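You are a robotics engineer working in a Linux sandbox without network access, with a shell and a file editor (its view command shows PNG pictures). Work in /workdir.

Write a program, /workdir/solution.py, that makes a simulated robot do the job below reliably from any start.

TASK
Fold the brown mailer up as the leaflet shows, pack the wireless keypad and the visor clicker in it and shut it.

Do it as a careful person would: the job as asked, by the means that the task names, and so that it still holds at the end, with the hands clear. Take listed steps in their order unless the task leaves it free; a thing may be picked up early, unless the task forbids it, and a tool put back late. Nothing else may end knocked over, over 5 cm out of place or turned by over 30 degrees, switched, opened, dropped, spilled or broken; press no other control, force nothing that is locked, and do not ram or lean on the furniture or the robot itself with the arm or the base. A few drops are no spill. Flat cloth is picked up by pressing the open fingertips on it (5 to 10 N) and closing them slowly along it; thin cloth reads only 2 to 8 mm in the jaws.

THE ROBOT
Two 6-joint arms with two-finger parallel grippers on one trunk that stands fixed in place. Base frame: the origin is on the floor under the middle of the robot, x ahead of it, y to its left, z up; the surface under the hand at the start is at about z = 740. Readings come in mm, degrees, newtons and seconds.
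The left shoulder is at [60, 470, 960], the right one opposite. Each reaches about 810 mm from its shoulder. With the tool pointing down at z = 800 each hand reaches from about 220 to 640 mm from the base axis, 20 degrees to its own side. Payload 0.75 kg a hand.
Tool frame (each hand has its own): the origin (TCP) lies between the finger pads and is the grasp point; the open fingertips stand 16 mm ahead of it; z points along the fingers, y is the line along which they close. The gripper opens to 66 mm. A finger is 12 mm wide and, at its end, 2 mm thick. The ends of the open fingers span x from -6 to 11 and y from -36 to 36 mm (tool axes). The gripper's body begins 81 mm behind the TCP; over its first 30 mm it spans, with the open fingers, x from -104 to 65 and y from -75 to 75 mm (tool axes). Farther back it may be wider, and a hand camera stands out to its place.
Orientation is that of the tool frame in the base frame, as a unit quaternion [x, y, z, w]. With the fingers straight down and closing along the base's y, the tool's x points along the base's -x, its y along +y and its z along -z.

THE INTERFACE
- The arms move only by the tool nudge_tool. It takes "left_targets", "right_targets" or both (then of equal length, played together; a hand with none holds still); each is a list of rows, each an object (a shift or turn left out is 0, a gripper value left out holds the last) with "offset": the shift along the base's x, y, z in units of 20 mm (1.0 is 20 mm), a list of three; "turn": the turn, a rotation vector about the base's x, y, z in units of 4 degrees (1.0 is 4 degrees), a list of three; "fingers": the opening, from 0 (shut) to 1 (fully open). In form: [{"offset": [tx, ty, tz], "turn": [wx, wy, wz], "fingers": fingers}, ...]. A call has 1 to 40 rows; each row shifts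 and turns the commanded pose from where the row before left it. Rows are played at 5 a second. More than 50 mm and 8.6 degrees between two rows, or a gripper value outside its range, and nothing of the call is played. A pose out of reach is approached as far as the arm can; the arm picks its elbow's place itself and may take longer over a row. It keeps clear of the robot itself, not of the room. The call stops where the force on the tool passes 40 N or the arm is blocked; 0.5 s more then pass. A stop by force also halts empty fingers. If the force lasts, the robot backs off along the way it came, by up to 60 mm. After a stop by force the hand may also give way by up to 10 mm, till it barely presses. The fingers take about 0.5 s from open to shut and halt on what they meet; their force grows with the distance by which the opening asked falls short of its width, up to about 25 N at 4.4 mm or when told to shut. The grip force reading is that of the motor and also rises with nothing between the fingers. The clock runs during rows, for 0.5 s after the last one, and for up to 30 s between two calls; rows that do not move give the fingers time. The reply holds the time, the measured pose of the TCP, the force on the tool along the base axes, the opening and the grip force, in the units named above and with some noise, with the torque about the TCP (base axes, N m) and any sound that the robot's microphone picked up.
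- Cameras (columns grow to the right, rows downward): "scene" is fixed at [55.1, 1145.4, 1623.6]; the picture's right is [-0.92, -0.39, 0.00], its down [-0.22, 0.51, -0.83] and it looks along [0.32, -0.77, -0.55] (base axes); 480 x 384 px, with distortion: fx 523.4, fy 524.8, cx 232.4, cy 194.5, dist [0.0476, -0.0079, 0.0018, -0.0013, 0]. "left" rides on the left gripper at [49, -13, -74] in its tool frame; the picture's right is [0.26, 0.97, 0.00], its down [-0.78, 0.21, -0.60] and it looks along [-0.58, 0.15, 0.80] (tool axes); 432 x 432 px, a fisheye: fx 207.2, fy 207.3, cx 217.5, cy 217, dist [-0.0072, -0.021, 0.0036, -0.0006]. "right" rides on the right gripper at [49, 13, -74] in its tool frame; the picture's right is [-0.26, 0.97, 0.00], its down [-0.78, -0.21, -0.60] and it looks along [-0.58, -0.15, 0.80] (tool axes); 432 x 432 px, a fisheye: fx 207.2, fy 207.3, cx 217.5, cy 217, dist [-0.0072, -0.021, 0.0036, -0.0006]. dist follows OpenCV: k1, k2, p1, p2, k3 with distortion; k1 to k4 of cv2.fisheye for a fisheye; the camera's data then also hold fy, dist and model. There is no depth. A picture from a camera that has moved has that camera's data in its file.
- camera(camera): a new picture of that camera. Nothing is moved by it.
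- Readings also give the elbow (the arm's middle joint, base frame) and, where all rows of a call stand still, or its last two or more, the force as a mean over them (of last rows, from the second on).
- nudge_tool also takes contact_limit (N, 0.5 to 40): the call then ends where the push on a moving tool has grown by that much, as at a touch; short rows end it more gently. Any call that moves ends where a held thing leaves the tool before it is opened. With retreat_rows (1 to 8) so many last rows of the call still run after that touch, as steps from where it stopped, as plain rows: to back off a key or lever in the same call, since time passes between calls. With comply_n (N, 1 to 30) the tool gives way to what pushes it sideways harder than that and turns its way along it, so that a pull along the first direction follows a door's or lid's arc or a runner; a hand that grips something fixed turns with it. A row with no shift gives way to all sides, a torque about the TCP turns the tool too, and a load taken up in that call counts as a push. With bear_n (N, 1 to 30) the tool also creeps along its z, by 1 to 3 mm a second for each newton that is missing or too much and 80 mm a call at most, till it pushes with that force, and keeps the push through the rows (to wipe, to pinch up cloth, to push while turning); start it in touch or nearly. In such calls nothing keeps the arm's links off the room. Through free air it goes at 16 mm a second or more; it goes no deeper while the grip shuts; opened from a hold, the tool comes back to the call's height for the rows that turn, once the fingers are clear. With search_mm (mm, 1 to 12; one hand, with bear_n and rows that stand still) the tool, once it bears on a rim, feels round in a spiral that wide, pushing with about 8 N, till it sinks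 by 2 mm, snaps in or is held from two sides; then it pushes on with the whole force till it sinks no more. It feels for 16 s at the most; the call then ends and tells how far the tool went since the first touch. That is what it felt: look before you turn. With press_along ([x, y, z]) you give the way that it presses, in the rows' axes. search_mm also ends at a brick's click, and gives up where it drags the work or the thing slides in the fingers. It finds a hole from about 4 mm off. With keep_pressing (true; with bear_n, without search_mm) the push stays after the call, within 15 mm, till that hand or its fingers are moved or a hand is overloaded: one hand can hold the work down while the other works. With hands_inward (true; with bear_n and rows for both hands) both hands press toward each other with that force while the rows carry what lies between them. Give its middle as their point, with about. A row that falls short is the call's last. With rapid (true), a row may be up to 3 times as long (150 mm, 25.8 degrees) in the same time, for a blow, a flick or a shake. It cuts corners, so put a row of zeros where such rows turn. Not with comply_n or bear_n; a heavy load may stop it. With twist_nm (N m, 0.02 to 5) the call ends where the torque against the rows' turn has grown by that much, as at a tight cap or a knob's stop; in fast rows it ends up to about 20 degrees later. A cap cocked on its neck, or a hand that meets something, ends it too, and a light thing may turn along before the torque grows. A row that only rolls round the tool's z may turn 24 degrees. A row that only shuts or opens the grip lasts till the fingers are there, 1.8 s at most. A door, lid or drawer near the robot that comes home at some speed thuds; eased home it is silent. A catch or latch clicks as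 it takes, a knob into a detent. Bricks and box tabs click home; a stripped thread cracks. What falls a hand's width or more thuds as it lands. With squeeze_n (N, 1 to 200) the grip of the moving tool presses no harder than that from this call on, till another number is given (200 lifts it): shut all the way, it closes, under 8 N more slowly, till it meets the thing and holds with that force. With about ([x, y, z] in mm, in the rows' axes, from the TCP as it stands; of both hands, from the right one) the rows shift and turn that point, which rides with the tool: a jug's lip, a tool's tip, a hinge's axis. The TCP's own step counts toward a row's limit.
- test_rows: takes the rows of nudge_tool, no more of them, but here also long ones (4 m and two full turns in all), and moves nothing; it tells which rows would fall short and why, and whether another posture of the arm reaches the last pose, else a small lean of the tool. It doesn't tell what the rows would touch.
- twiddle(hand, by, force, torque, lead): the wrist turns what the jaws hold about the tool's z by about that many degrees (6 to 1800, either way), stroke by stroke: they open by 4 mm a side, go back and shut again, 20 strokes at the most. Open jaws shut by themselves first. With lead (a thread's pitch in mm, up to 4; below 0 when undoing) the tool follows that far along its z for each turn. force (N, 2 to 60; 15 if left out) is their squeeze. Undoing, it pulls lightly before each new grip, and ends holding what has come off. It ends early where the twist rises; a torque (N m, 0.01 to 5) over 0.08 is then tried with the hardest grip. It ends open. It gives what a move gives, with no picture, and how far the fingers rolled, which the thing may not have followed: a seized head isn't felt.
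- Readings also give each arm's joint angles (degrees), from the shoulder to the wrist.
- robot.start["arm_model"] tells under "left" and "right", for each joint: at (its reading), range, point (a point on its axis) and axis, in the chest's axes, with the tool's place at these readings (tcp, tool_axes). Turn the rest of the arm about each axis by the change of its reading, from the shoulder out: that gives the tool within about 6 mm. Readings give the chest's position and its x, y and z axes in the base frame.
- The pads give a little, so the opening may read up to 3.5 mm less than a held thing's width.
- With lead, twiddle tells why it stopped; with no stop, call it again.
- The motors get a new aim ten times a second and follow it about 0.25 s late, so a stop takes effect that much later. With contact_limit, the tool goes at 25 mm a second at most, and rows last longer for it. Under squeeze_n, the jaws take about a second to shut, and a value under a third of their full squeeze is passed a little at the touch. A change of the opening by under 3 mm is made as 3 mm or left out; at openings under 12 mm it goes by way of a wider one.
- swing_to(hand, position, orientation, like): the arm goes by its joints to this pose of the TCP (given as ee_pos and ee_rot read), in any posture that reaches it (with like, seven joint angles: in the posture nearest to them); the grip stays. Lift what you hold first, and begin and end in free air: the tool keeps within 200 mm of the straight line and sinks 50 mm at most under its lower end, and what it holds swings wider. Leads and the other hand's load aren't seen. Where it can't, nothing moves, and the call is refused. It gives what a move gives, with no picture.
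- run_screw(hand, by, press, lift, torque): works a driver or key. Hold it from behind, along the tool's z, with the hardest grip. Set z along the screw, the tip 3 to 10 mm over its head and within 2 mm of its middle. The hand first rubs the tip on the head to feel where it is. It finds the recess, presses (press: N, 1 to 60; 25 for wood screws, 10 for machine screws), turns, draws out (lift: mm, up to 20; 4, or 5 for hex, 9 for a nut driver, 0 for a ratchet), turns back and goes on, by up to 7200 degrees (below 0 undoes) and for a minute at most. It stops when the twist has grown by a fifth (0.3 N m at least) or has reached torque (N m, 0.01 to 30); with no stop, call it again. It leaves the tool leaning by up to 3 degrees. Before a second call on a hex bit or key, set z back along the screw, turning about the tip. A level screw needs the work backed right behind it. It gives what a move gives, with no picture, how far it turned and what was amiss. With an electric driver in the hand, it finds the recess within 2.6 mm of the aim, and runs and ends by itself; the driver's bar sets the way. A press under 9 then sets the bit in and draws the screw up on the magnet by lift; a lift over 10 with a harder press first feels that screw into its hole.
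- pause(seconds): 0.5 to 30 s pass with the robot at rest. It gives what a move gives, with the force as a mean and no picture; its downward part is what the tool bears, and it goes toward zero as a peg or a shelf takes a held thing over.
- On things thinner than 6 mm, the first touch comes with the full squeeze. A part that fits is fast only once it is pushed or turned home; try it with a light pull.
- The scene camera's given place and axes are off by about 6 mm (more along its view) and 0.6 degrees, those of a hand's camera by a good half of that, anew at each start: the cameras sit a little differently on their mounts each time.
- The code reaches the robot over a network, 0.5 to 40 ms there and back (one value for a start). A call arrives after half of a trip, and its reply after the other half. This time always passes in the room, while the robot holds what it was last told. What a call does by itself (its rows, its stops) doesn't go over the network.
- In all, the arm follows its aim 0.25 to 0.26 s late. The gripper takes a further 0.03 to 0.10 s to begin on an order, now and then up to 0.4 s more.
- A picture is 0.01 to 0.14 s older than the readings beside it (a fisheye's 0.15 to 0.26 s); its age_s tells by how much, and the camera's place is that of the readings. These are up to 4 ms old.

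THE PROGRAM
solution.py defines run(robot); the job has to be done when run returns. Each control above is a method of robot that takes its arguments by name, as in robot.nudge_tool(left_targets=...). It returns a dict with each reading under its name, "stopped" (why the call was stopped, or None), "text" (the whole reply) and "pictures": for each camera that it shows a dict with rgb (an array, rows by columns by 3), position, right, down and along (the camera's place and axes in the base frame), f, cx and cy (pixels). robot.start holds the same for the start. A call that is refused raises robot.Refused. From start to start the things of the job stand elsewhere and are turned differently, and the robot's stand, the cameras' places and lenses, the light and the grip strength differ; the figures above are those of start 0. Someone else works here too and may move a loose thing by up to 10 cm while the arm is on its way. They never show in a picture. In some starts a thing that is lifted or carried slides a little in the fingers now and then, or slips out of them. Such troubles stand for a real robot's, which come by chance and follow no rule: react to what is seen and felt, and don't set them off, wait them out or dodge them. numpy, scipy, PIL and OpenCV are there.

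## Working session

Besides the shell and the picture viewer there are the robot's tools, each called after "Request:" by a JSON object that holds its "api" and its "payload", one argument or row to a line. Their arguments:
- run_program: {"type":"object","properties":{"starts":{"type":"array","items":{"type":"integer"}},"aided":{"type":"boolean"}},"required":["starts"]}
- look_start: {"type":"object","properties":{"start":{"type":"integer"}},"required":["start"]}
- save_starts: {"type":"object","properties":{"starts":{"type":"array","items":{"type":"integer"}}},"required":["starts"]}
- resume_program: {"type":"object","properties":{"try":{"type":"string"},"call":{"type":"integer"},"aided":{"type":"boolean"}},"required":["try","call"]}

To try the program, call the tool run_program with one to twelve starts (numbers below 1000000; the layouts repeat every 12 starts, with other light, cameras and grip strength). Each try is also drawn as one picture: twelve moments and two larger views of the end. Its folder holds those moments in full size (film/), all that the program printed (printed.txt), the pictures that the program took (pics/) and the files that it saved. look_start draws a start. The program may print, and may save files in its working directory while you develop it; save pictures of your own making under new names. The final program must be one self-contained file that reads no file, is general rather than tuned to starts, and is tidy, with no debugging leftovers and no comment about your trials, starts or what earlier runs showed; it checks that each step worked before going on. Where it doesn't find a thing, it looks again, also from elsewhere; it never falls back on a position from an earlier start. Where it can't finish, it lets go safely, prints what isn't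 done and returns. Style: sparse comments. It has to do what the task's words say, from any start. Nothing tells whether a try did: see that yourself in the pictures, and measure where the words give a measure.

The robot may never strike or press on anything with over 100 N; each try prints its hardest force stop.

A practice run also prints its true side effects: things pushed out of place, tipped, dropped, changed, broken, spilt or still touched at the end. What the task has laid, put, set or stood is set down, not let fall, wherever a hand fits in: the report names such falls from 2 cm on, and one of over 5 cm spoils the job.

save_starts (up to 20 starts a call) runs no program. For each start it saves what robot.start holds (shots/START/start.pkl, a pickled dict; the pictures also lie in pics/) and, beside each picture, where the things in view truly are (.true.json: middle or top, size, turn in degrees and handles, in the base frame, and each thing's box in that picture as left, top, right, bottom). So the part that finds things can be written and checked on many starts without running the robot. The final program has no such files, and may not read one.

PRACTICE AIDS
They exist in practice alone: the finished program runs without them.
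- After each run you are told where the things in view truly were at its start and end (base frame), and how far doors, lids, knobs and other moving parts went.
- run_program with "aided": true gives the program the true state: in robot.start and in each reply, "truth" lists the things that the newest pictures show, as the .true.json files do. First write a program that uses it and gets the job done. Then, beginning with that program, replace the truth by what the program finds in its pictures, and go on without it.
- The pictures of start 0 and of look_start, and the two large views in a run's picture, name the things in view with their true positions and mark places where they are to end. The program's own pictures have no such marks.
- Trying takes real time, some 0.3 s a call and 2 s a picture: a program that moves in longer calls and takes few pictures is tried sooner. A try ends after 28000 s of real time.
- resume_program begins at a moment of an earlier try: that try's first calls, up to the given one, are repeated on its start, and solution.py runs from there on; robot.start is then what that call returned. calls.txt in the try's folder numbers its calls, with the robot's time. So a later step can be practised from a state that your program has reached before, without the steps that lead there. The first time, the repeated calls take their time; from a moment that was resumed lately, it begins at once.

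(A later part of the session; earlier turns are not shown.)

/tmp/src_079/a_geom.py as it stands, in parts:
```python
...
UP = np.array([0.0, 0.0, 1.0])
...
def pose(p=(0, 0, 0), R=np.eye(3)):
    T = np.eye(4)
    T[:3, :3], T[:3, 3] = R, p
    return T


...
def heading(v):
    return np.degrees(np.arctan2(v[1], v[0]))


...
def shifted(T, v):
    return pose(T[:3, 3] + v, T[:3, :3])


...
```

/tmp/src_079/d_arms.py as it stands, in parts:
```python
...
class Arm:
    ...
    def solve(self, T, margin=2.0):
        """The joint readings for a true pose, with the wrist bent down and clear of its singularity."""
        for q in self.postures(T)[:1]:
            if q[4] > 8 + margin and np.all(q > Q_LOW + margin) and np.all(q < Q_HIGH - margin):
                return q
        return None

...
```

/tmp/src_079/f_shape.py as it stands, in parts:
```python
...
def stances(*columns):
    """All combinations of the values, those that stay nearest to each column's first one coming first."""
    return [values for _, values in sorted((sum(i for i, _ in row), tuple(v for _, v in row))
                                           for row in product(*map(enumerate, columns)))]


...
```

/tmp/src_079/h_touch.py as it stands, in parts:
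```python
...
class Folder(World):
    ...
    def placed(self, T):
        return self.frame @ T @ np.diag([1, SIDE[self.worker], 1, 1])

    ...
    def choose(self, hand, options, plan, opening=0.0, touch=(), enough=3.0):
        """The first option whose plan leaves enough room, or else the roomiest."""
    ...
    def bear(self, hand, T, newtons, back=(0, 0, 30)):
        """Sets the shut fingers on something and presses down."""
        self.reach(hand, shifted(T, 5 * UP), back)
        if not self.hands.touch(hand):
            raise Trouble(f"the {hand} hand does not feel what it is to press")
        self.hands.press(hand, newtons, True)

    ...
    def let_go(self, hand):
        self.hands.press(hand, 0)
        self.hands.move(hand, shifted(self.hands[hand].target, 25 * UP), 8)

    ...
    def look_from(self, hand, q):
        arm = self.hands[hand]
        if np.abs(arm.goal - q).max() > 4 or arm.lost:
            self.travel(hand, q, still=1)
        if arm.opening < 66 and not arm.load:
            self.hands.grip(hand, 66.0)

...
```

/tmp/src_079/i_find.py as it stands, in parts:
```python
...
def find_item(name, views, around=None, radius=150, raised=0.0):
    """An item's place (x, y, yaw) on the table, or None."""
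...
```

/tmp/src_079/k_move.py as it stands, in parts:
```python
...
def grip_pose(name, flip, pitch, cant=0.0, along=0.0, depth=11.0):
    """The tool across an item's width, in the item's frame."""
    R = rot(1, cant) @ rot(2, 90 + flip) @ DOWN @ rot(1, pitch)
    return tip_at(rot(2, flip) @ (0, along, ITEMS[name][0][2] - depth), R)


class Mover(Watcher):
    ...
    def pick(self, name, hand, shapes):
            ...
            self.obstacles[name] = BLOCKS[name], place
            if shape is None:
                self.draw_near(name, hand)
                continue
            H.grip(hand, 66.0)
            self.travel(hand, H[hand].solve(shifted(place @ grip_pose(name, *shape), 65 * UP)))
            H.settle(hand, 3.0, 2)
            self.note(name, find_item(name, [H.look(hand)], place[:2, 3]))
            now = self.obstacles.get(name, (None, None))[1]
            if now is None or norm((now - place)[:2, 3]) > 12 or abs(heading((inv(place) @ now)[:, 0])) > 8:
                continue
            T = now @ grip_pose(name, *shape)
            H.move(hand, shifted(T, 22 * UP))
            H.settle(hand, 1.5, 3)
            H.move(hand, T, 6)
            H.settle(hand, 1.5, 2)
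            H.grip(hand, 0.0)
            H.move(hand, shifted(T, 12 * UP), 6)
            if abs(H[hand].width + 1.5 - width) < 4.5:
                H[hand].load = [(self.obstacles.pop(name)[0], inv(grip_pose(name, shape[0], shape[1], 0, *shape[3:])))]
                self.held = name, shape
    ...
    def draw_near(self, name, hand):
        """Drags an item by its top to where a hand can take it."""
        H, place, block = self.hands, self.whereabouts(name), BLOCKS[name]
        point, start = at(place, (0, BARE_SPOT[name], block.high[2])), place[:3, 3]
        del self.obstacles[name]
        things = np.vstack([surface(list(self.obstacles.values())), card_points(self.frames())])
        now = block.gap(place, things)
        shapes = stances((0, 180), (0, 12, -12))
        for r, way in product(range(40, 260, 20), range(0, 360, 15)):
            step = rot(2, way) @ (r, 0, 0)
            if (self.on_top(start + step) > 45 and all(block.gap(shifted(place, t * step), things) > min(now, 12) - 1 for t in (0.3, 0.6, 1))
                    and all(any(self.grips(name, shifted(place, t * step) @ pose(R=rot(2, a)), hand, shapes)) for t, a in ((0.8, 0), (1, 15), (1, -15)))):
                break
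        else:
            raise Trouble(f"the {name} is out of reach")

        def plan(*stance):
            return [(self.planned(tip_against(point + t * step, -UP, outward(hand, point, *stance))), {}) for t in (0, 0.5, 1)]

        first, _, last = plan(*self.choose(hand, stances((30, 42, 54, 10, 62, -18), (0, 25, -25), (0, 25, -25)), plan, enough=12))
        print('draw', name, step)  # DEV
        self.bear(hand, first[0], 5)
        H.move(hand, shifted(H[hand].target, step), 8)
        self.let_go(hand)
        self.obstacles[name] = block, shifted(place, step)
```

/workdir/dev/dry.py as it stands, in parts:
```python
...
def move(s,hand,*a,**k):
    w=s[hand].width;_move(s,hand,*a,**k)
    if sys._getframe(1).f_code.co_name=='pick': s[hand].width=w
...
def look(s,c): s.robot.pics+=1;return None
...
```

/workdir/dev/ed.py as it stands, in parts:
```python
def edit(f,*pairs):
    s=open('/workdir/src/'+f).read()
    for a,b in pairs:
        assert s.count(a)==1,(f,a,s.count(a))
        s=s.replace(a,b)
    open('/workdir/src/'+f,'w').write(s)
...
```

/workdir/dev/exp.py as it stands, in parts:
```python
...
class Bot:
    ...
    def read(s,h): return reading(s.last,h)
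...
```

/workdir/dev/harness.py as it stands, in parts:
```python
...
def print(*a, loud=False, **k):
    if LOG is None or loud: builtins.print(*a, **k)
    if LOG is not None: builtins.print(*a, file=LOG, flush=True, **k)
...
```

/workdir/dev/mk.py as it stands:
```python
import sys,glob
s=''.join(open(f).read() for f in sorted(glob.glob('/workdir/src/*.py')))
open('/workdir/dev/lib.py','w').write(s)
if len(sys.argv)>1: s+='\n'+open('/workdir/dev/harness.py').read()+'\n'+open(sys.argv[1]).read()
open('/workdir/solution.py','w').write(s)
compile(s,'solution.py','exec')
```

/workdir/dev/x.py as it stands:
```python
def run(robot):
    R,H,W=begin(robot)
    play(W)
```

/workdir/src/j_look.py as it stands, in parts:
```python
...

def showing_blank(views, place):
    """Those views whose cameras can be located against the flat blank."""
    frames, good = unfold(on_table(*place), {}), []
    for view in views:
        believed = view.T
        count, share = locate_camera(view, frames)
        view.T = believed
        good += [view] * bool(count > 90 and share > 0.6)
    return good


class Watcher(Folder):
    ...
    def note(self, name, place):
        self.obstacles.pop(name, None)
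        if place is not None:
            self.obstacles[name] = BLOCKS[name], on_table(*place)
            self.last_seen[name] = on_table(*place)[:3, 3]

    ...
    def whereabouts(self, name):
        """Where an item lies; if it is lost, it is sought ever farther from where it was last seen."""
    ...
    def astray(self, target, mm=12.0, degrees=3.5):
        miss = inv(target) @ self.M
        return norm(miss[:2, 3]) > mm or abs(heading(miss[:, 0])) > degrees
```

```bash
cd /workdir; cat > /tmp/e2.py <<'E'
exec(open('dev/ed.py').read())
edit('j_look.py',
('''        miss = inv(target) @ self.M
        return norm(miss[:2, 3]) > mm or abs(heading(miss[:, 0])) > degrees
''','''        return differ(target, self.M, mm, degrees)
'''),
('''def showing_blank(views, place):''','''def differ(A, B, mm=12.0, degrees=8.0):
    miss = inv(A) @ B
    return norm(miss[:2, 3]) > mm or abs(heading(miss[:, 0])) > degrees


def showing_blank(views, place):'''))
edit('k_move.py',
('''            now = self.obstacles.get(name, (None, None))[1]
            if now is None or norm((now - place)[:2, 3]) > 12 or abs(heading((inv(place) @ now)[:, 0])) > 8:
                continue
            T = now @ grip_pose(name, *shape)
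''','''            if name not in self.obstacles or differ(place, self.whereabouts(name)):
                continue
            T = self.whereabouts(name) @ grip_pose(name, *shape)
'''),
('''        first, _, last = plan(*self.choose(hand, stances((30, 42, 54, 10, 62, -18), (0, 25, -25), (0, 25, -25)), plan, enough=12))
        print('draw', name, step)  # DEV
        self.bear(hand, first[0], 5)
        H.move(hand, shifted(H[hand].target, step), 8)
        self.let_go(hand)
        self.obstacles[name] = block, shifted(place, step)
''','''        T = plan(*self.choose(hand, stances((30, 42, 54, 10, 62, -18), (0, 25, -25), (0, 25, -25)), plan, enough=12))[0][0]
        print('draw', name, step)  # DEV
        self.obstacles[name] = block, place
        above = H[hand].solve(shifted(self.placed(T) @ pose((0, 0, -50)), 25 * UP))
        if above is not None:
            self.look_from(hand, above)
            self.note(name, find_item(name, [H.look(hand)], start[:2]))
        if not differ(place, self.whereabouts(name), 10):
            del self.obstacles[name]
            self.bear(hand, T, 5)
            H.move(hand, shifted(H[hand].target, step), 8)
            self.let_go(hand)
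            self.obstacles[name] = block, shifted(place, step)
'''))
E
python3 /tmp/e2.py; cat src/i_find.py | sed -n 75,156p; cat dev/dry.py | head -80
```

```text
    free = cv2.morphologyEx(((np.abs(tint) < 0.026) & (count > 0)).astype(np.uint8), cv2.MORPH_OPEN, np.ones((5, 5)))
    labels = cv2.connectedComponents(free)[1]
    free = np.isin(labels, labels[(away < 30) & (labels > 0)])
    corners = GRID[free][:, :2]
    outline = corners[ConvexHull(corners).vertices]
    free |= away < 10
    bite = ~free & (depth_in(outline, GRID[..., :2]) > 12)
    best, window = (-np.inf, None), patch(0, 0, 260, CELL)
    for yaw in np.arange(-180, 0, 1.5):
        out = (np.abs(window @ rot(2, yaw))[..., :2] - LEAFLET.high[:2]).max(-1)
        score = correlate(bite, out < 0) + correlate(free, np.where(out < 0, -1.0, out < 20))
        i, j = np.unravel_index(score.argmax(), score.shape)
        best = max(best, (score[i, j], (GRID_X[i], GRID_Y[j], yaw)))
    return outline, on_table(*best[1])


def weigh(view, table, things, middle):
    """Marks in a half-size picture what must be card and what cannot be. The robot is dark, and counts as neither."""
    pixels = np.stack(np.meshgrid(*[np.arange(0, n, 2) for n in view.light.shape[::-1]]), -1)
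    eye, rays = view.T[:3, 3], view.rays(pixels)
    ground = eye + rays * (TABLE - eye[2]) / np.minimum(rays[..., 2:], -1e-6)
    brown = np.clip((view.warm[::2, ::2] - view.neutral - 0.06) / 0.025, -1, 1)
    lit = cv2.erode(np.uint8(view.light > 0.36 * view.white), np.ones((3, 3)))[::2, ::2]
    view.evidence = np.where(brown > 0, depth_in(table, ground[..., :2]) > 0, lit) * brown * view.inside(pixels)
    view.evidence *= min(norm(middle - eye) / view.focus[0] / 1.4, 1.2) ** 2  # a view from close by is not to outweigh the others
    for solid, T in things:
        hidden = cv2.fillConvexPoly(np.zeros(brown.shape), cv2.convexHull(np.int32(view.project(at(T, solid.points)) / 2)), 1)
        view.evidence[(hidden > 0) & ((brown > 0) | (solid is not ROUND_LEAFLET))] = 0


def printed(name, xy, blur):
    """The grey of an item's top face, and of the table round it."""
    grey = np.full(xy.shape[:-1], 0.6)
    for x, y, w, h, tone in ITEMS[name][1]:
        share = np.clip(0.5 - (np.abs(xy - (x, y)) - (w / 2, h / 2)) / (2 * blur), 0, 1).prod(-1)
        grey += share * (tone - grey)
    return grey


def likeness(name, view, place, cell=1.5):
    """How well a picture shows an item's print at a place (x, y, yaw, height), whatever shadows lie on it."""
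    P = np.stack(np.meshgrid(*[np.arange(2 - n / 2, n / 2 - 1.9, cell) for n in ITEMS[name][0][:2]], [place[3]]), -1)[:, :, 0]
    light, seen = from_above(view, view.light, at(on_table(*place[:3]), P), 0)
    a, b = [gaussian_filter(grey, 1 / cell) / gaussian_filter(grey, 17 / cell) for grey in (light + 5, printed(name, P[..., :2], 1.5))]
    return np.corrcoef(a.ravel(), b.ravel())[0, 1] if seen.all() and light.std() > 1 else 0.0


def seek_item(name, views, points):
    """The best matches for an item, either way round, in a grid of points at the height of its top."""
    cell, (w, h, _) = points[1, 0, 0] - points[0, 0, 0], ITEMS[name][0]
    layers, seens = zip(*[from_above(view, view.light / view.white, points, 0.12) for view in views])
    light, count = middle_value(layers, seens)
    found, window = [], patch(0, 0, 72, cell)
    for yaw in range(-180, 180, 8):
        xy = (window @ rot(2, yaw))[..., :2]
        mask = (np.abs(xy) < (w / 2 + 6, h / 2 + 6)).all(-1)
        kernel = printed(name, xy, cell)
        kernel = unit(((kernel - kernel[mask].mean()) * mask).ravel()).reshape(mask.shape)
        spread = correlate(light ** 2, mask) - correlate(light, mask) ** 2 / mask.sum()
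        score = correlate(light, kernel) / np.sqrt(np.abs(spread) + 1e-3 * mask.sum()) * (count > 0)
        i, j = np.unravel_index(score.argmax(), score.shape)
        found.append((score[i, j], (*points[i, j, :2], yaw)))
    best = max(found)[1]
    return [best] + [max(f for f in found if low < abs(wrap(f[1][2] - best[2])) <= low + 90)[1] for low in (40, 130)]


def find_item(name, views, around=None, radius=150, raised=0.0):
    """An item's place (x, y, yaw) on the table, or None."""
    z = ITEMS[name][0][2] + raised

    def fitted(first):
        scores = np.array([likeness(name, view, (*first, z), 3) for view in views])
        best = [views[k] for k in np.argsort(-scores)[:3] if scores[k] >= min(0.8 * scores.max(), scores.max())]
        fit = minimize(lambda x: -np.mean([likeness(name, view, (*x, z)) for view in best]), first, method="Nelder-Mead",
                       options={"initial_simplex": first + 3 * np.tri(4, 3, -1), "xatol": 0.2, "fatol": 0.002})
        return -fit.fun, tuple(fit.x)

    score, place = max(map(fitted, seek_item(name, views, GRID + z * UP if around is None else patch(*around[:2], radius, 2.5, z))))
    turned = (*at(on_table(*place), (0, 2 * MIDDLE_OF_KEYS[name], 0))[:2], place[2] + 180)
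    score, place = max((score, place), fitted(turned))
    print('item', name, np.array(place), round(score, 2))  # DEV
    return place if score > LEAST_LIKENESS else None
# dry run with perfect kinematics: python3 dev/dry.py RUN START [first last] [-r]
import sys;sys.path.insert(0,'/workdir/dev')
exec(open('/workdir/dev/lib.py').read());exec(open('/workdir/dev/harness.py').read())
import glob
class Bot:
    Refused=type('Refused',(Exception,),{})
    def __init__(s,C): s.T={h:forward(h,PARK) for h in HANDS};s.w={h:66. for h in HANDS};s.t=0;s.n=0;s.pics=0;s.thick=0;s.start=s.reply()
    def reply(s):
        r={'time':s.t,'text':'','stopped':None};s.n+=1
        for h in HANDS:
            q=postures(h,s.T[h])
            if not q: builtins.print('   !! commanded out of reach',h,s.T[h][:3,3]);q=[s.q[h]]
            s.__dict__.setdefault('q',{})[h]=q[0]
            r.update({h+'_ee_pos':s.T[h][:3,3],h+'_ee_rot':Rotation.from_matrix(s.T[h][:3,:3]).as_quat(),h+'_joint angles':np.insert(q[0],2,0),h+'_grip_width':max(s.w[h],s.thick),h+'_ft_force':[0,0,0]})
        return r
    def nudge_tool(s,**k):
        for h in HANDS:
            for row in k.get(h+'_targets',[]):
                assert norm(row.get('offset',0))*20<=50 and norm(row.get('turn',0))*4<=8.6 and 0<=row.get('fingers',0)<=1,row
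                s.T[h]=pose(s.T[h][:3,3]+20*np.array(row.get('offset',(0,0,0))),turn(4*np.array(row.get('turn',(0,0,0))))@s.T[h][:3,:3]);s.w[h]=66*row.get('fingers',s.w[h]/66)
        s.t+=.5+.2*max(len(k.get(h+'_targets',[])) for h in HANDS);return s.reply()
    def swing_to(s,hand,position,orientation,like): s.T[hand]=pose(position,Rotation.from_quat(orientation).as_matrix());return s.reply()
    def pause(s,seconds): s.t+=seconds;return s.reply()
Arm.lead=lambda s,q,way: forward(s.hand,q)
Hands.touch=lambda s,*a,**k: True
_grip=Hands.grip
def grip(s,hand,o,**k):
    c=sys._getframe(1).f_code.co_name;loc=sys._getframe(1).f_locals;w=_grip(s,hand,o,**k)
    if o==0 and c in('pick','carry'): s[hand].width=w=ITEMS[loc['name']][0][0]-1.5
    if o==0 and c=='move_to': w=9
    if c=='seat_side': s.clicks+=2
    return w
Hands.grip=grip
_move=Hands.move
def move(s,hand,*a,**k):
    w=s[hand].width;_move(s,hand,*a,**k)
    if sys._getframe(1).f_code.co_name=='pick': s[hand].width=w
Hands.move=move
def look(s,c): s.robot.pics+=1;return None
Hands.look=look
weigh=lambda *a: None
fit_mailer=lambda views,priors,spread: (priors[0],.8)
def find_item(name,views,around=None,radius=150,raised=0.):
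    if raised:
        x,y=W.fake.setdefault(name,[(PACKING[name][0],8),(PACKING[name][0],-25)] if name=='clicker' else [(6,20),(6,27)]).pop(0) if W.fake.get(name,1) else (6,27)
        return np.r_[at(W.M,(x,y,0))[:2],0]
    T=W.obstacles[name][1];return np.r_[T[:2,3],heading(T[:,0])]
class Dry(Job):
    fake={}
    def snap(s,*a): pass
    def failed(s,e): print('   ^',[f.name for f in traceback.extract_tb(e.__traceback__)][1:])
    def see_blank(s): s.hands.robot.pics+=4
    def hook(s,crease,way,*a):
        super().hook(crease,way,*a);s.angles[s.named({(0,1):'back',(0,-1):'front',(1,0):'right outer'}[tuple(way[:2])])]={1:8,-1:25,0:20}[way[1]]
_run=Hands.run
NEAR={}
def run_(s,paths,*a,**k):
    for h,path in paths.items():
        for q in path[::2]+path[-1:]:
            P=surface(arm_parts(s[h],q));g=LEAFLET.gap(W.obstacles['leaflet'][1],P)
            if g<10:
                key='>'.join(f.name for f in traceback.extract_stack()[-5:-1] if f.name not in('attempt','dry'));NEAR[key]=min(NEAR.get(key,99),round(g))
    _run(s,paths,*a,**k)
Hands.run=run_
def dry(run,start,first=1,last=99,recover=False,tweak=None):
    global W,H,R
    f=min(glob.glob(f'/workdir/runs/{run:03d}_start{start}/m/*.pkl'),key=lambda f:int(f.split('/')[-1][:-4]));C=pickle.load(open(f,'rb'))
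    R=Bot(C);H=Hands(R);W=Dry(H);W.fake={};W.M,W.table=C['world']['M'],C['world']['table'];W.obstacles={k:(BLOCKS.get(k,ROUND_LEAFLET),T) for k,T in C['obstacles'].items()}
    for g in sorted(glob.glob(os.path.dirname(f)+'/*.pkl'),key=lambda f:int(f.split('/')[-1][:-4]))[1:3]:
        for k,T in pickle.load(open(g,'rb'))['obstacles'].items(): W.obstacles.setdefault(k,(BLOCKS.get(k),T))
    for h in HANDS: H[h].error=C['arms'][h]['error'];H[h].goal=H[h].q
    for k,step in enumerate(W.steps()):
        if first<=k<=last:
            if tweak: tweak(k)
            t=time.process_time();ok=W.attempt(*step);print(f'-- {k} {step[0]} ok={ok} t={R.t:.0f} calls={R.n} pics={R.pics} cpu={time.process_time()-t:.1f}')
            if NEAR: print('   NEAR',NEAR);NEAR.clear()
            if not ok: break
            if recover: W.recover()
if __name__=='__main__':
    for st in sys.argv[2].split(','): print('=====',st);dry(int(sys.argv[1]),st,recover='-r' in sys.argv)
```

```bash
cd /workdir; python3 dev/mk.py; (timeout 280 python3 dev/dry.py 79 109,110 > /tmp/d1.txt 2>&1 &  timeout 280 python3 dev/dry.py 79 118,111 > /tmp/d2.txt 2>&1; wait); grep -hE "=====|ok=False|NEAR|Trying|Error|\^|-- 14|draw" /tmp/d1.txt /tmp/d2.txt; python3 dev/mk.py dev/x.py
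```

```text
===== 109
draw clicker [-173.9  -46.6    0. ]
draw keypad [40.  0.  0.]
-- 14 shut the lid ok=True t=1118 calls=482 pics=109 cpu=8.6
===== 110
draw clicker [-84.9  84.9   0. ]
-- 14 shut the lid ok=True t=1159 calls=502 pics=117 cpu=8.7
===== 118
draw clicker [-30.  52.   0.]
-- 14 shut the lid ok=True t=1125 calls=490 pics=115 cpu=8.6
===== 111
   NEAR {'back_wall>go': 2}
draw clicker [-70.7  70.7   0. ]
-- 14 shut the lid ok=True t=1135 calls=486 pics=110 cpu=9.7
```

Request:
{"api": "run_program", "payload": {
  "starts": [120,121,122,123,124,125,126,127,128,129,130,131],
  "aided": true
}}

```text
start 120: the program ran to its end; ended at 1802 s after 1038 calls; force stops 0; side effects: none; picture: runs/080_start120/film.png
truly, at the start (base frame, mm): brown mailer middle [348.0, 23.0, 741.0], turned -118.0 degrees; wireless keypad middle [548.0, -341.0, 749.0], turned 74.0 degrees; brown mailer inside top [352.0, 21.0, 743.0], turned -118.0 degrees; visor clicker middle [426.0, 338.0, 748.0], turned -137.0 degrees; brown mailer left front ear middle [324.0, 160.0, 741.0], turned to -0.0 degrees (shut 90.0, open 0.0); brown mailer left outer wall middle [404.0, 128.0, 741.0], turned to -0.0 degrees (shut 90.0, open 0.0); brown mailer front wall middle [272.0, 64.0, 741.0], turned to 0.0 degrees (shut 90.0, open 0.0); brown mailer left wall top middle [420.0, 158.0, 741.0], turned to 0.0 degrees (shut 90.0, open 0.0); brown mailer left inner wall middle [435.0, 188.0, 741.0], turned to 0.0 degrees (shut 90.0, open 0.0); brown mailer right wall top middle [276.0, -112.0, 741.0], turned to 0.0 degrees (shut 90.0, open 0.0); brown mailer right outer wall middle [292.0, -82.0, 741.0], turned to -0.0 degrees (shut 90.0, open 0.0); brown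 mailer right inner wall middle [261.0, -141.0, 741.0], turned to 0.0 degrees (shut 90.0, open 0.0); brown mailer right front ear middle [221.0, -34.0, 741.0], turned to -0.0 degrees (shut 90.0, open 0.0); brown mailer right back ear middle [372.0, -114.0, 741.0], turned to 0.0 degrees (shut 90.0, open 0.0); brown mailer left back ear middle [475.0, 80.0, 741.0], turned to 0.0 degrees (shut 90.0, open 0.0); brown mailer back wall middle [425.0, -18.0, 741.0], turned to -0.0 degrees (shut 90.0, open 0.0)
truly, at the end (base frame, mm): brown mailer left wall top middle [338.0, 79.0, 802.0], turned to 93.0 degrees (shut 90.0, open 0.0); brown mailer right wall top middle [339.0, -91.0, 802.0], turned to 93.2 degrees (shut 90.0, open 0.0); brown mailer left outer wall middle [338.0, 83.0, 772.0], turned to 89.6 degrees (shut 90.0, open 0.0); brown mailer left lid wing middle [339.0, 71.0, 778.0], turned to 89.0 degrees (shut 90.0, open 0.0); brown mailer right outer wall middle [339.0, -95.0, 772.0], turned to 89.6 degrees (shut 90.0, open 0.0); brown mailer left inner wall middle [338.0, 75.0, 772.0], turned to 86.3 degrees (shut 90.0, open 0.0); brown mailer right lid wing middle [340.0, -83.0, 778.0], turned to 89.0 degrees (shut 90.0, open 0.0); brown mailer right inner wall middle [339.0, -87.0, 772.0], turned to 86.1 degrees (shut 90.0, open 0.0); brown mailer lid middle [339.0, -6.0, 800.0], turned to 91.2 degrees (shut 90.0, open 0.0); brown mailer front wall middle [282.0, -6.0, 772.0], turned to 89.2 degrees (shut 90.0, open 0.0); brown mailer back wall middle [394.0, -6.0, 772.0], turned to 91.2 degrees (shut 90.0, open 0.0); mailer leaflet middle [654.0, 365.0, 873.0], turned -90.0 degrees
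truly, parts that move: brown mailer left front ear turns from 90 (shut) to 0 (open) degrees: -0 at the start, -75.5 to 143.7 on the way, 89.5 at the end; brown mailer left outer wall turns from 90 (shut) to 0 (open) degrees: -0 at the start, -0.1 to 90.4 on the way, 89.6 at the end; brown mailer front wall turns from 90 (shut) to 0 (open) degrees: 0 at the start, 0 to 160.2 on the way, 89.2 at the end; brown mailer left wall top turns from 90 (shut) to 0 (open) degrees: 0 at the start, 0 to 99.6 on the way, 93 at the end; brown mailer left inner wall turns from 90 (shut) to 0 (open) degrees: 0 at the start, -0.3 to 108.3 on the way, 86.3 at the end; brown mailer right wall top turns from 90 (shut) to 0 (open) degrees: 0 at the start, 0 to 98.4 on the way, 93.2 at the end; brown mailer right outer wall turns from 90 (shut) to 0 (open) degrees: -0 at the start, -0.3 to 90.4 on the way, 89.6 at the end; brown mailer right inner wall turns from 90 (shut) to 0 (open) degrees: 0 at the start, 0 to 112.1 on the way, 86.1 at the end
done, t 1802 cpu 112 stops 2 retries 0

start 121: the program ran to its end; ended at 1803 s after 1087 calls; force stops 0; side effects: none; picture: runs/080_start121/film.png
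truly, at the start (base frame, mm): brown mailer middle [441.0, 10.0, 741.0], turned -153.0 degrees; wireless keypad middle [246.0, -273.0, 749.0], turned 178.0 degrees; brown mailer inside top [443.0, 6.0, 743.0], turned -153.0 degrees; visor clicker middle [696.0, 204.0, 748.0], turned -20.0 degrees; brown mailer right lid wing middle [432.0, -190.0, 741.0], turned to 0.0 degrees (shut 90.0, open 0.0); brown mailer right back ear middle [383.0, -117.0, 741.0], turned to 0.0 degrees (shut 90.0, open 0.0); brown mailer right wall top middle [305.0, -60.0, 741.0], turned to 0.0 degrees (shut 90.0, open 0.0); brown mailer right outer wall middle [335.0, -45.0, 741.0], turned to -0.0 degrees (shut 90.0, open 0.0); brown mailer lid middle [520.0, -143.0, 741.0], turned to -0.0 degrees (shut 90.0, open 0.0); brown mailer right inner wall middle [276.0, -75.0, 741.0], turned to 0.0 degrees (shut 90.0, open 0.0); brown mailer back wall middle [481.0, -68.0, 741.0], turned to -0.0 degrees (shut 90.0, open 0.0); brown mailer tuck flap middle [558.0, -216.0, 741.0], turned to -0.0 degrees (shut 90.0, open 0.0); brown mailer right front ear middle [304.0, 36.0, 741.0], turned to -0.0 degrees (shut 90.0, open 0.0); brown mailer left lid wing middle [609.0, -98.0, 741.0], turned to 0.0 degrees (shut 90.0, open 0.0); brown mailer left back ear middle [578.0, -16.0, 741.0], turned to 0.0 degrees (shut 90.0, open 0.0); brown mailer front wall middle [402.0, 87.0, 741.0], turned to 0.0 degrees (shut 90.0, open 0.0)
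truly, at the end (base frame, mm): brown mailer right wall top middle [393.0, -123.0, 802.0], turned to 92.5 degrees (shut 90.0, open 0.0); brown mailer left wall top middle [388.0, 47.0, 802.0], turned to 92.9 degrees (shut 90.0, open 0.0); brown mailer right outer wall middle [394.0, -127.0, 772.0], turned to 89.6 degrees (shut 90.0, open 0.0); brown mailer right lid wing middle [394.0, -116.0, 778.0], turned to 89.0 degrees (shut 90.0, open 0.0); brown mailer left outer wall middle [388.0, 50.0, 772.0], turned to 89.6 degrees (shut 90.0, open 0.0); brown mailer right inner wall middle [393.0, -120.0, 772.0], turned to 86.8 degrees (shut 90.0, open 0.0); brown mailer left lid wing middle [389.0, 39.0, 778.0], turned to 89.0 degrees (shut 90.0, open 0.0); brown mailer left inner wall middle [388.0, 43.0, 772.0], turned to 86.4 degrees (shut 90.0, open 0.0); brown mailer lid middle [391.0, -38.0, 800.0], turned to 91.2 degrees (shut 90.0, open 0.0); brown mailer front wall middle [334.0, -40.0, 772.0], turned to 89.2 degrees (shut 90.0, open 0.0)
truly, parts that move: brown mailer right lid wing turns from 90 (shut) to 0 (open) degrees: 0 at the start, -1.4 to 147.4 on the way, 89 at the end; brown mailer right back ear turns from 90 (shut) to 0 (open) degrees: 0 at the start, 0 to 140.3 on the way, 89.5 at the end; brown mailer right wall top turns from 90 (shut) to 0 (open) degrees: 0 at the start, 0 to 94.5 on the way, 92.5 at the end; brown mailer right outer wall turns from 90 (shut) to 0 (open) degrees: -0 at the start, -0.5 to 90.4 on the way, 89.6 at the end; brown mailer lid turns from 90 (shut) to 0 (open) degrees: -0 at the start, -4.8 to 91.2 on the way, 91.2 at the end; brown mailer right inner wall turns from 90 (shut) to 0 (open) degrees: 0 at the start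, -0.1 to 102.2 on the way, 86.8 at the end; brown mailer back wall turns from 90 (shut) to 0 (open) degrees: -0 at the start, -0 to 133.8 on the way, 91.2 at the end; brown mailer tuck flap turns from 90 (shut) to 0 (open) degrees: -0 at the start, -0 to 115.3 on the way, 88.4 at the end
done, t 1803 cpu 104 stops 2 retries 0

start 122: the program ran to its end; ended at 1815 s after 1030 calls; force stops 0; side effects: none; picture: runs/080_start122/film.png
truly, at the start (base frame, mm): brown mailer middle [429.0, -14.0, 741.0], turned -140.0 degrees; wireless keypad middle [366.0, -286.0, 749.0], turned -157.0 degrees; brown mailer inside top [431.0, -17.0, 743.0], turned -140.0 degrees; visor clicker middle [714.0, 194.0, 748.0], turned -56.0 degrees; brown mailer right back ear middle [399.0, -150.0, 741.0], turned to 0.0 degrees (shut 90.0, open 0.0); brown mailer right lid wing middle [463.0, -211.0, 741.0], turned to 0.0 degrees (shut 90.0, open 0.0); brown mailer right wall top middle [311.0, -112.0, 741.0], turned to 0.0 degrees (shut 90.0, open 0.0); brown mailer right outer wall middle [337.0, -90.0, 741.0], turned to -0.0 degrees (shut 90.0, open 0.0); brown mailer right inner wall middle [286.0, -133.0, 741.0], turned to 0.0 degrees (shut 90.0, open 0.0); brown mailer back wall middle [485.0, -81.0, 741.0], turned to -0.0 degrees (shut 90.0, open 0.0); brown mailer lid middle [539.0, -146.0, 741.0], turned to -0.0 degrees (shut 90.0, open 0.0); brown mailer right front ear middle [289.0, -19.0, 741.0], turned to -0.0 degrees (shut 90.0, open 0.0); brown mailer tuck flap middle [592.0, -209.0, 741.0], turned to -0.0 degrees (shut 90.0, open 0.0); brown mailer front wall middle [373.0, 53.0, 741.0], turned to 0.0 degrees (shut 90.0, open 0.0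); brown mailer left back ear middle [568.0, -9.0, 741.0], turned to 0.0 degrees (shut 90.0, open 0.0); brown mailer left lid wing middle [616.0, -83.0, 741.0], turned to 0.0 degrees (shut 90.0, open 0.0)
truly, at the end (base frame, mm): brown mailer right wall top middle [383.0, -119.0, 802.0], turned to 93.1 degrees (shut 90.0, open 0.0); brown mailer left wall top middle [388.0, 52.0, 802.0], turned to 92.8 degrees (shut 90.0, open 0.0); brown mailer right outer wall middle [383.0, -122.0, 772.0], turned to 89.6 degrees (shut 90.0, open 0.0); brown mailer left outer wall middle [388.0, 55.0, 772.0], turned to 89.6 degrees (shut 90.0, open 0.0); brown mailer right lid wing middle [384.0, -111.0, 778.0], turned to 89.0 degrees (shut 90.0, open 0.0); brown mailer left lid wing middle [388.0, 44.0, 778.0], turned to 89.0 degrees (shut 90.0, open 0.0); brown mailer right inner wall middle [383.0, -115.0, 772.0], turned to 86.3 degrees (shut 90.0, open 0.0); brown mailer left inner wall middle [388.0, 48.0, 772.0], turned to 86.5 degrees (shut 90.0, open 0.0); brown mailer lid middle [386.0, -34.0, 800.0], turned to 91.3 degrees (shut 90.0, open 0.0); brown mailer front wall middle [329.0, -32.0, 772.0], turned to 89.3 degrees (shut 90.0, open 0.0)
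truly, parts that move: brown mailer right back ear turns from 90 (shut) to 0 (open) degrees: 0 at the start, 0 to 143.7 on the way, 89.5 at the end; brown mailer right lid wing turns from 90 (shut) to 0 (open) degrees: 0 at the start, -3.6 to 145.9 on the way, 89 at the end; brown mailer right wall top turns from 90 (shut) to 0 (open) degrees: 0 at the start, 0 to 99 on the way, 93.1 at the end; brown mailer right outer wall turns from 90 (shut) to 0 (open) degrees: -0 at the start, -0.2 to 90.4 on the way, 89.6 at the end; brown mailer right inner wall turns from 90 (shut) to 0 (open) degrees: 0 at the start, 0 to 111.8 on the way, 86.3 at the end; brown mailer back wall turns from 90 (shut) to 0 (open) degrees: -0 at the start, -0 to 133.7 on the way, 91.1 at the end; brown mailer lid turns from 90 (shut) to 0 (open) degrees: -0 at the start, -3.5 to 91.3 on the way, 91.3 at the end; brown mailer right front ear turns from 90 (shut) to 0 (open) degrees: -0 at the start, -74.2 to 147 on the way, 89.5 at the end
done, t 1815 cpu 112 stops 1 retries 0

start 123: the program ran to its end; ended at 1714 s after 1082 calls; force stops 1, the hardest at 40 N; side effects: none; picture: runs/080_start123/film.png
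truly, at the start (base frame, mm): brown mailer middle [339.0, -68.0, 741.0], turned -140.0 degrees; wireless keypad middle [284.0, -339.0, 749.0], turned 80.0 degrees; brown mailer inside top [341.0, -71.0, 743.0], turned -140.0 degrees; visor clicker middle [663.0, 124.0, 748.0], turned -143.0 degrees; brown mailer right lid wing middle [374.0, -265.0, 741.0], turned to 0.0 degrees (shut 90.0, open 0.0); brown mailer left front ear middle [368.0, 68.0, 741.0], turned to -0.0 degrees (shut 90.0, open 0.0); brown mailer front wall middle [283.0, -2.0, 741.0], turned to 0.0 degrees (shut 90.0, open 0.0); brown mailer tuck flap middle [502.0, -263.0, 741.0], turned to -0.0 degrees (shut 90.0, open 0.0); brown mailer left outer wall middle [430.0, 8.0, 741.0], turned to -0.0 degrees (shut 90.0, open 0.0); brown mailer left wall top middle [456.0, 30.0, 741.0], turned to 0.0 degrees (shut 90.0, open 0.0); brown mailer lid middle [450.0, -200.0, 741.0], turned to -0.0 degrees (shut 90.0, open 0.0); brown mailer right back ear middle [310.0, -205.0, 741.0], turned to 0.0 degrees (shut 90.0, open 0.0); brown mailer left inner wall middle [481.0, 51.0, 741.0], turned to 0.0 degrees (shut 90.0, open 0.0); brown mailer left back ear middle [478.0, -63.0, 741.0], turned to 0.0 degrees (shut 90.0, open 0.0); brown mailer back wall middle [395.0, -135.0, 741.0], turned to -0.0 degrees (shut 90.0, open 0.0); brown mailer right front ear middle [200.0, -73.0, 741.0], turned to -0.0 degrees (shut 90.0, open 0.0)
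truly, at the end (base frame, mm): brown mailer middle [347.0, -22.0, 741.0], turned -89.0 degrees; wireless keypad middle [284.0, -339.0, 749.0], turned 80.0 degrees; brown mailer inside top [351.0, -22.0, 743.0], turned -89.0 degrees; visor clicker middle [657.0, 58.0, 748.0], turned -140.0 degrees; brown mailer left lid wing middle [403.0, 78.0, 858.0], turned to 0.1 degrees (shut 90.0, open 0.0); brown mailer right lid wing middle [406.0, -121.0, 858.0], turned to -0.8 degrees (shut 90.0, open 0.0); brown mailer right wall top middle [348.0, -108.0, 802.0], turned to 93.9 degrees (shut 90.0, open 0.0); brown mailer left wall top middle [346.0, 63.0, 802.0], turned to 93.3 degrees (shut 90.0, open 0.0); brown mailer lid middle [404.0, -22.0, 857.0], turned to -0.0 degrees (shut 90.0, open 0.0); brown mailer left outer wall middle [346.0, 66.0, 772.0], turned to 89.6 degrees (shut 90.0, open 0.0); brown mailer left inner wall middle [346.0, 59.0, 772.0], turned to 86.0 degrees (shut 90.0, open 0.0); brown mailer back wall middle [403.0, -22.0, 772.0], turned to 89.4 degrees (shut 90.0, open 0.0); brown mailer right outer wall middle [348.0, -111.0, 772.0], turned to 89.6 degrees (shut 90.0, open 0.0); brown mailer right inner wall middle [348.0, -104.0, 772.0], turned to 85.4 degrees (shut 90.0, open 0.0); brown mailer tuck flap middle [405.0, -22.0, 939.0], turned to -0.0 degrees (shut 90.0, open 0.0); brown mailer front wall middle [290.0, -23.0, 772.0], turned to 89.5 degrees (shut 90.0, open 0.0)
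truly, parts that move: brown mailer right lid wing turns from 90 (shut) to 0 (open) degrees: 0 at the start, -3.7 to 0.3 on the way, -0.8 at the end; brown mailer left front ear turns from 90 (shut) to 0 (open) degrees: -0 at the start, -71.8 to 142.1 on the way, 89.5 at the end; brown mailer front wall turns from 90 (shut) to 0 (open) degrees: 0 at the start, 0 to 159 on the way, 89.5 at the end; brown mailer tuck flap turns from 90 (shut) to 0 (open) degrees: -0 at the start, -0 to -0 on the way, -0 at the end; brown mailer left outer wall turns from 90 (shut) to 0 (open) degrees: -0 at the start, -0 to 90.4 on the way, 89.6 at the end; brown mailer left wall top turns from 90 (shut) to 0 (open) degrees: 0 at the start, -0.1 to 99.5 on the way, 93.3 at the end; brown mailer lid turns from 90 (shut) to 0 (open) degrees: -0 at the start, -2.2 to -0 on the way, -0 at the end; brown mailer right back ear turns from 90 (shut) to 0 (open) degrees: 0 at the start, -0.2 to 142.8 on the way, 89.5 at the end
FAILED step 9 pack the clicker at call 1082 t 1714

start 124: the program ran to its end; ended at 1767 s after 1017 calls; force stops 0; side effects: none; picture: runs/080_start124/film.png
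truly, at the start (base frame, mm): brown mailer middle [313.0, 128.0, 741.0], turned -108.0 degrees; wireless keypad middle [417.0, -181.0, 749.0], turned 27.0 degrees; brown mailer inside top [316.0, 127.0, 743.0], turned -108.0 degrees; visor clicker middle [473.0, 342.0, 748.0], turned -15.0 degrees; brown mailer left inner wall middle [371.0, 305.0, 741.0], turned to 0.0 degrees (shut 90.0, open 0.0); brown mailer left wall top middle [360.0, 274.0, 741.0], turned to 0.0 degrees (shut 90.0, open 0.0); brown mailer left outer wall middle [350.0, 242.0, 741.0], turned to -0.0 degrees (shut 90.0, open 0.0); brown mailer left front ear middle [266.0, 260.0, 741.0], turned to -0.0 degrees (shut 90.0, open 0.0); brown mailer left back ear middle [428.0, 206.0, 741.0], turned to 0.0 degrees (shut 90.0, open 0.0); brown mailer right wall top middle [265.0, -17.0, 741.0], turned to 0.0 degrees (shut 90.0, open 0.0); brown mailer right outer wall middle [275.0, 15.0, 741.0], turned to -0.0 degrees (shut 90.0, open 0.0); brown mailer right inner wall middle [255.0, -48.0, 741.0], turned to 0.0 degrees (shut 90.0, open 0.0); brown mailer right back ear middle [360.0, -3.0, 741.0], turned to 0.0 degrees (shut 90.0, open 0.0); brown mailer right front ear middle [197.0, 51.0, 741.0], turned to -0.0 degrees (shut 90.0, open 0.0); brown mailer left lid wing middle [508.0, 169.0, 741.0], turned to 0.0 degrees (shut 90.0, open 0.0); brown mailer front wall middle [230.0, 156.0, 741.0], turned to 0.0 degrees (shut 90.0, open 0.0)
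truly, at the end (base frame, mm): brown mailer left wall top middle [335.0, 81.0, 802.0], turned to 93.1 degrees (shut 90.0, open 0.0); brown mailer right wall top middle [336.0, -89.0, 802.0], turned to 92.6 degrees (shut 90.0, open 0.0); brown mailer left outer wall middle [335.0, 85.0, 772.0], turned to 89.6 degrees (shut 90.0, open 0.0); brown mailer right outer wall middle [336.0, -92.0, 772.0], turned to 89.6 degrees (shut 90.0, open 0.0); brown mailer left lid wing middle [336.0, 73.0, 778.0], turned to 89.7 degrees (shut 90.0, open 0.0); brown mailer right lid wing middle [337.0, -81.0, 778.0], turned to 89.0 degrees (shut 90.0, open 0.0); brown mailer left inner wall middle [335.0, 78.0, 772.0], turned to 86.2 degrees (shut 90.0, open 0.0); brown mailer right inner wall middle [336.0, -85.0, 772.0], turned to 86.7 degrees (shut 90.0, open 0.0); brown mailer lid middle [336.0, -4.0, 800.0], turned to 91.5 degrees (shut 90.0, open 0.0); brown mailer front wall middle [279.0, -4.0, 772.0], turned to 89.5 degrees (shut 90.0, open 0.0); brown mailer back wall middle [392.0, -4.0, 772.0], turned to 90.9 degrees (shut 90.0, open 0.0); mailer leaflet middle [654.0, 465.0, 873.0], turned -90.0 degrees
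truly, parts that move: brown mailer left inner wall turns from 90 (shut) to 0 (open) degrees: 0 at the start, -0.1 to 98.8 on the way, 86.2 at the end; brown mailer left wall top turns from 90 (shut) to 0 (open) degrees: 0 at the start, 0 to 99.6 on the way, 93.1 at the end; brown mailer left outer wall turns from 90 (shut) to 0 (open) degrees: -0 at the start, -0.1 to 90.4 on the way, 89.6 at the end; brown mailer left front ear turns from 90 (shut) to 0 (open) degrees: -0 at the start, -76.1 to 140.7 on the way, 89.5 at the end; brown mailer left back ear turns from 90 (shut) to 0 (open) degrees: 0 at the start, -0.4 to 140.3 on the way, 89.5 at the end; brown mailer right wall top turns from 90 (shut) to 0 (open) degrees: 0 at the start, 0 to 99 on the way, 92.6 at the end; brown mailer right outer wall turns from 90 (shut) to 0 (open) degrees: -0 at the start, -0.6 to 90.4 on the way, 89.6 at the end; brown mailer right inner wall turns from 90 (shut) to 0 (open) degrees: 0 at the start, -0.1 to 111.6 on the way, 86.7 at the end
done, t 1767 cpu 108 stops 4 retries 0

start 125: the program ran to its end; ended at 1807 s after 1077 calls; force stops 0; side effects: none; picture: runs/080_start125/film.png
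truly, at the start (base frame, mm): brown mailer middle [357.0, 73.0, 741.0], turned -106.0 degrees; wireless keypad middle [471.0, -181.0, 749.0], turned -104.0 degrees; brown mailer inside top [360.0, 72.0, 743.0], turned -106.0 degrees; visor clicker middle [456.0, 426.0, 748.0], turned -152.0 degrees; brown mailer left wall top middle [398.0, 221.0, 741.0], turned to 0.0 degrees (shut 90.0, open 0.0); brown mailer left outer wall middle [389.0, 188.0, 741.0], turned to -0.0 degrees (shut 90.0, open 0.0); brown mailer left front ear middle [304.0, 202.0, 741.0], turned to -0.0 degrees (shut 90.0, open 0.0); brown mailer left inner wall middle [407.0, 253.0, 741.0], turned to 0.0 degrees (shut 90.0, open 0.0); brown mailer right wall top middle [315.0, -74.0, 741.0], turned to 0.0 degrees (shut 90.0, open 0.0); brown mailer right inner wall middle [306.0, -106.0, 741.0], turned to 0.0 degrees (shut 90.0, open 0.0); brown mailer right outer wall middle [324.0, -41.0, 741.0], turned to -0.0 degrees (shut 90.0, open 0.0); brown mailer right back ear middle [409.0, -56.0, 741.0], turned to 0.0 degrees (shut 90.0, open 0.0); brown mailer left back ear middle [469.0, 156.0, 741.0], turned to 0.0 degrees (shut 90.0, open 0.0); brown mailer right front ear middle [244.0, -9.0, 741.0], turned to -0.0 degrees (shut 90.0, open 0.0); brown mailer front wall middle [273.0, 97.0, 741.0], turned to 0.0 degrees (shut 90.0, open 0.0); brown mailer right lid wing middle [496.0, -69.0, 741.0], turned to 0.0 degrees (shut 90.0, open 0.0)
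truly, at the end (base frame, mm): brown mailer left wall top middle [337.0, 84.0, 802.0], turned to 93.5 degrees (shut 90.0, open 0.0); brown mailer right wall top middle [336.0, -86.0, 802.0], turned to 93.2 degrees (shut 90.0, open 0.0); brown mailer left outer wall middle [337.0, 88.0, 772.0], turned to 89.6 degrees (shut 90.0, open 0.0); brown mailer left lid wing middle [337.0, 76.0, 778.0], turned to 89.0 degrees (shut 90.0, open 0.0); brown mailer left inner wall middle [337.0, 80.0, 772.0], turned to 85.9 degrees (shut 90.0, open 0.0); brown mailer right outer wall middle [336.0, -89.0, 772.0], turned to 89.6 degrees (shut 90.0, open 0.0); brown mailer right lid wing middle [337.0, -78.0, 778.0], turned to 89.0 degrees (shut 90.0, open 0.0); brown mailer right inner wall middle [336.0, -82.0, 772.0], turned to 86.1 degrees (shut 90.0, open 0.0); brown mailer lid middle [337.0, -1.0, 800.0], turned to 91.2 degrees (shut 90.0, open 0.0); brown mailer front wall middle [280.0, -1.0, 772.0], turned to 89.2 degrees (shut 90.0, open 0.0); mailer leaflet middle [654.0, 465.0, 873.0], turned -90.0 degrees
truly, parts that move: brown mailer left wall top turns from 90 (shut) to 0 (open) degrees: 0 at the start, -1.6 to 99.3 on the way, 93.5 at the end; brown mailer left outer wall turns from 90 (shut) to 0 (open) degrees: -0 at the start, -0.1 to 90.4 on the way, 89.6 at the end; brown mailer left front ear turns from 90 (shut) to 0 (open) degrees: -0 at the start, -66.3 to 145.1 on the way, 89.5 at the end; brown mailer left inner wall turns from 90 (shut) to 0 (open) degrees: 0 at the start, -0.1 to 109.4 on the way, 85.9 at the end; brown mailer right wall top turns from 90 (shut) to 0 (open) degrees: 0 at the start, 0 to 98.1 on the way, 93.2 at the end; brown mailer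 right inner wall turns from 90 (shut) to 0 (open) degrees: 0 at the start, 0 to 99.7 on the way, 86.1 at the end; brown mailer right outer wall turns from 90 (shut) to 0 (open) degrees: -0 at the start, -0.7 to 90.4 on the way, 89.6 at the end; brown mailer right back ear turns from 90 (shut) to 0 (open) degrees: 0 at the start, -0.2 to 142 on the way, 89.5 at the end
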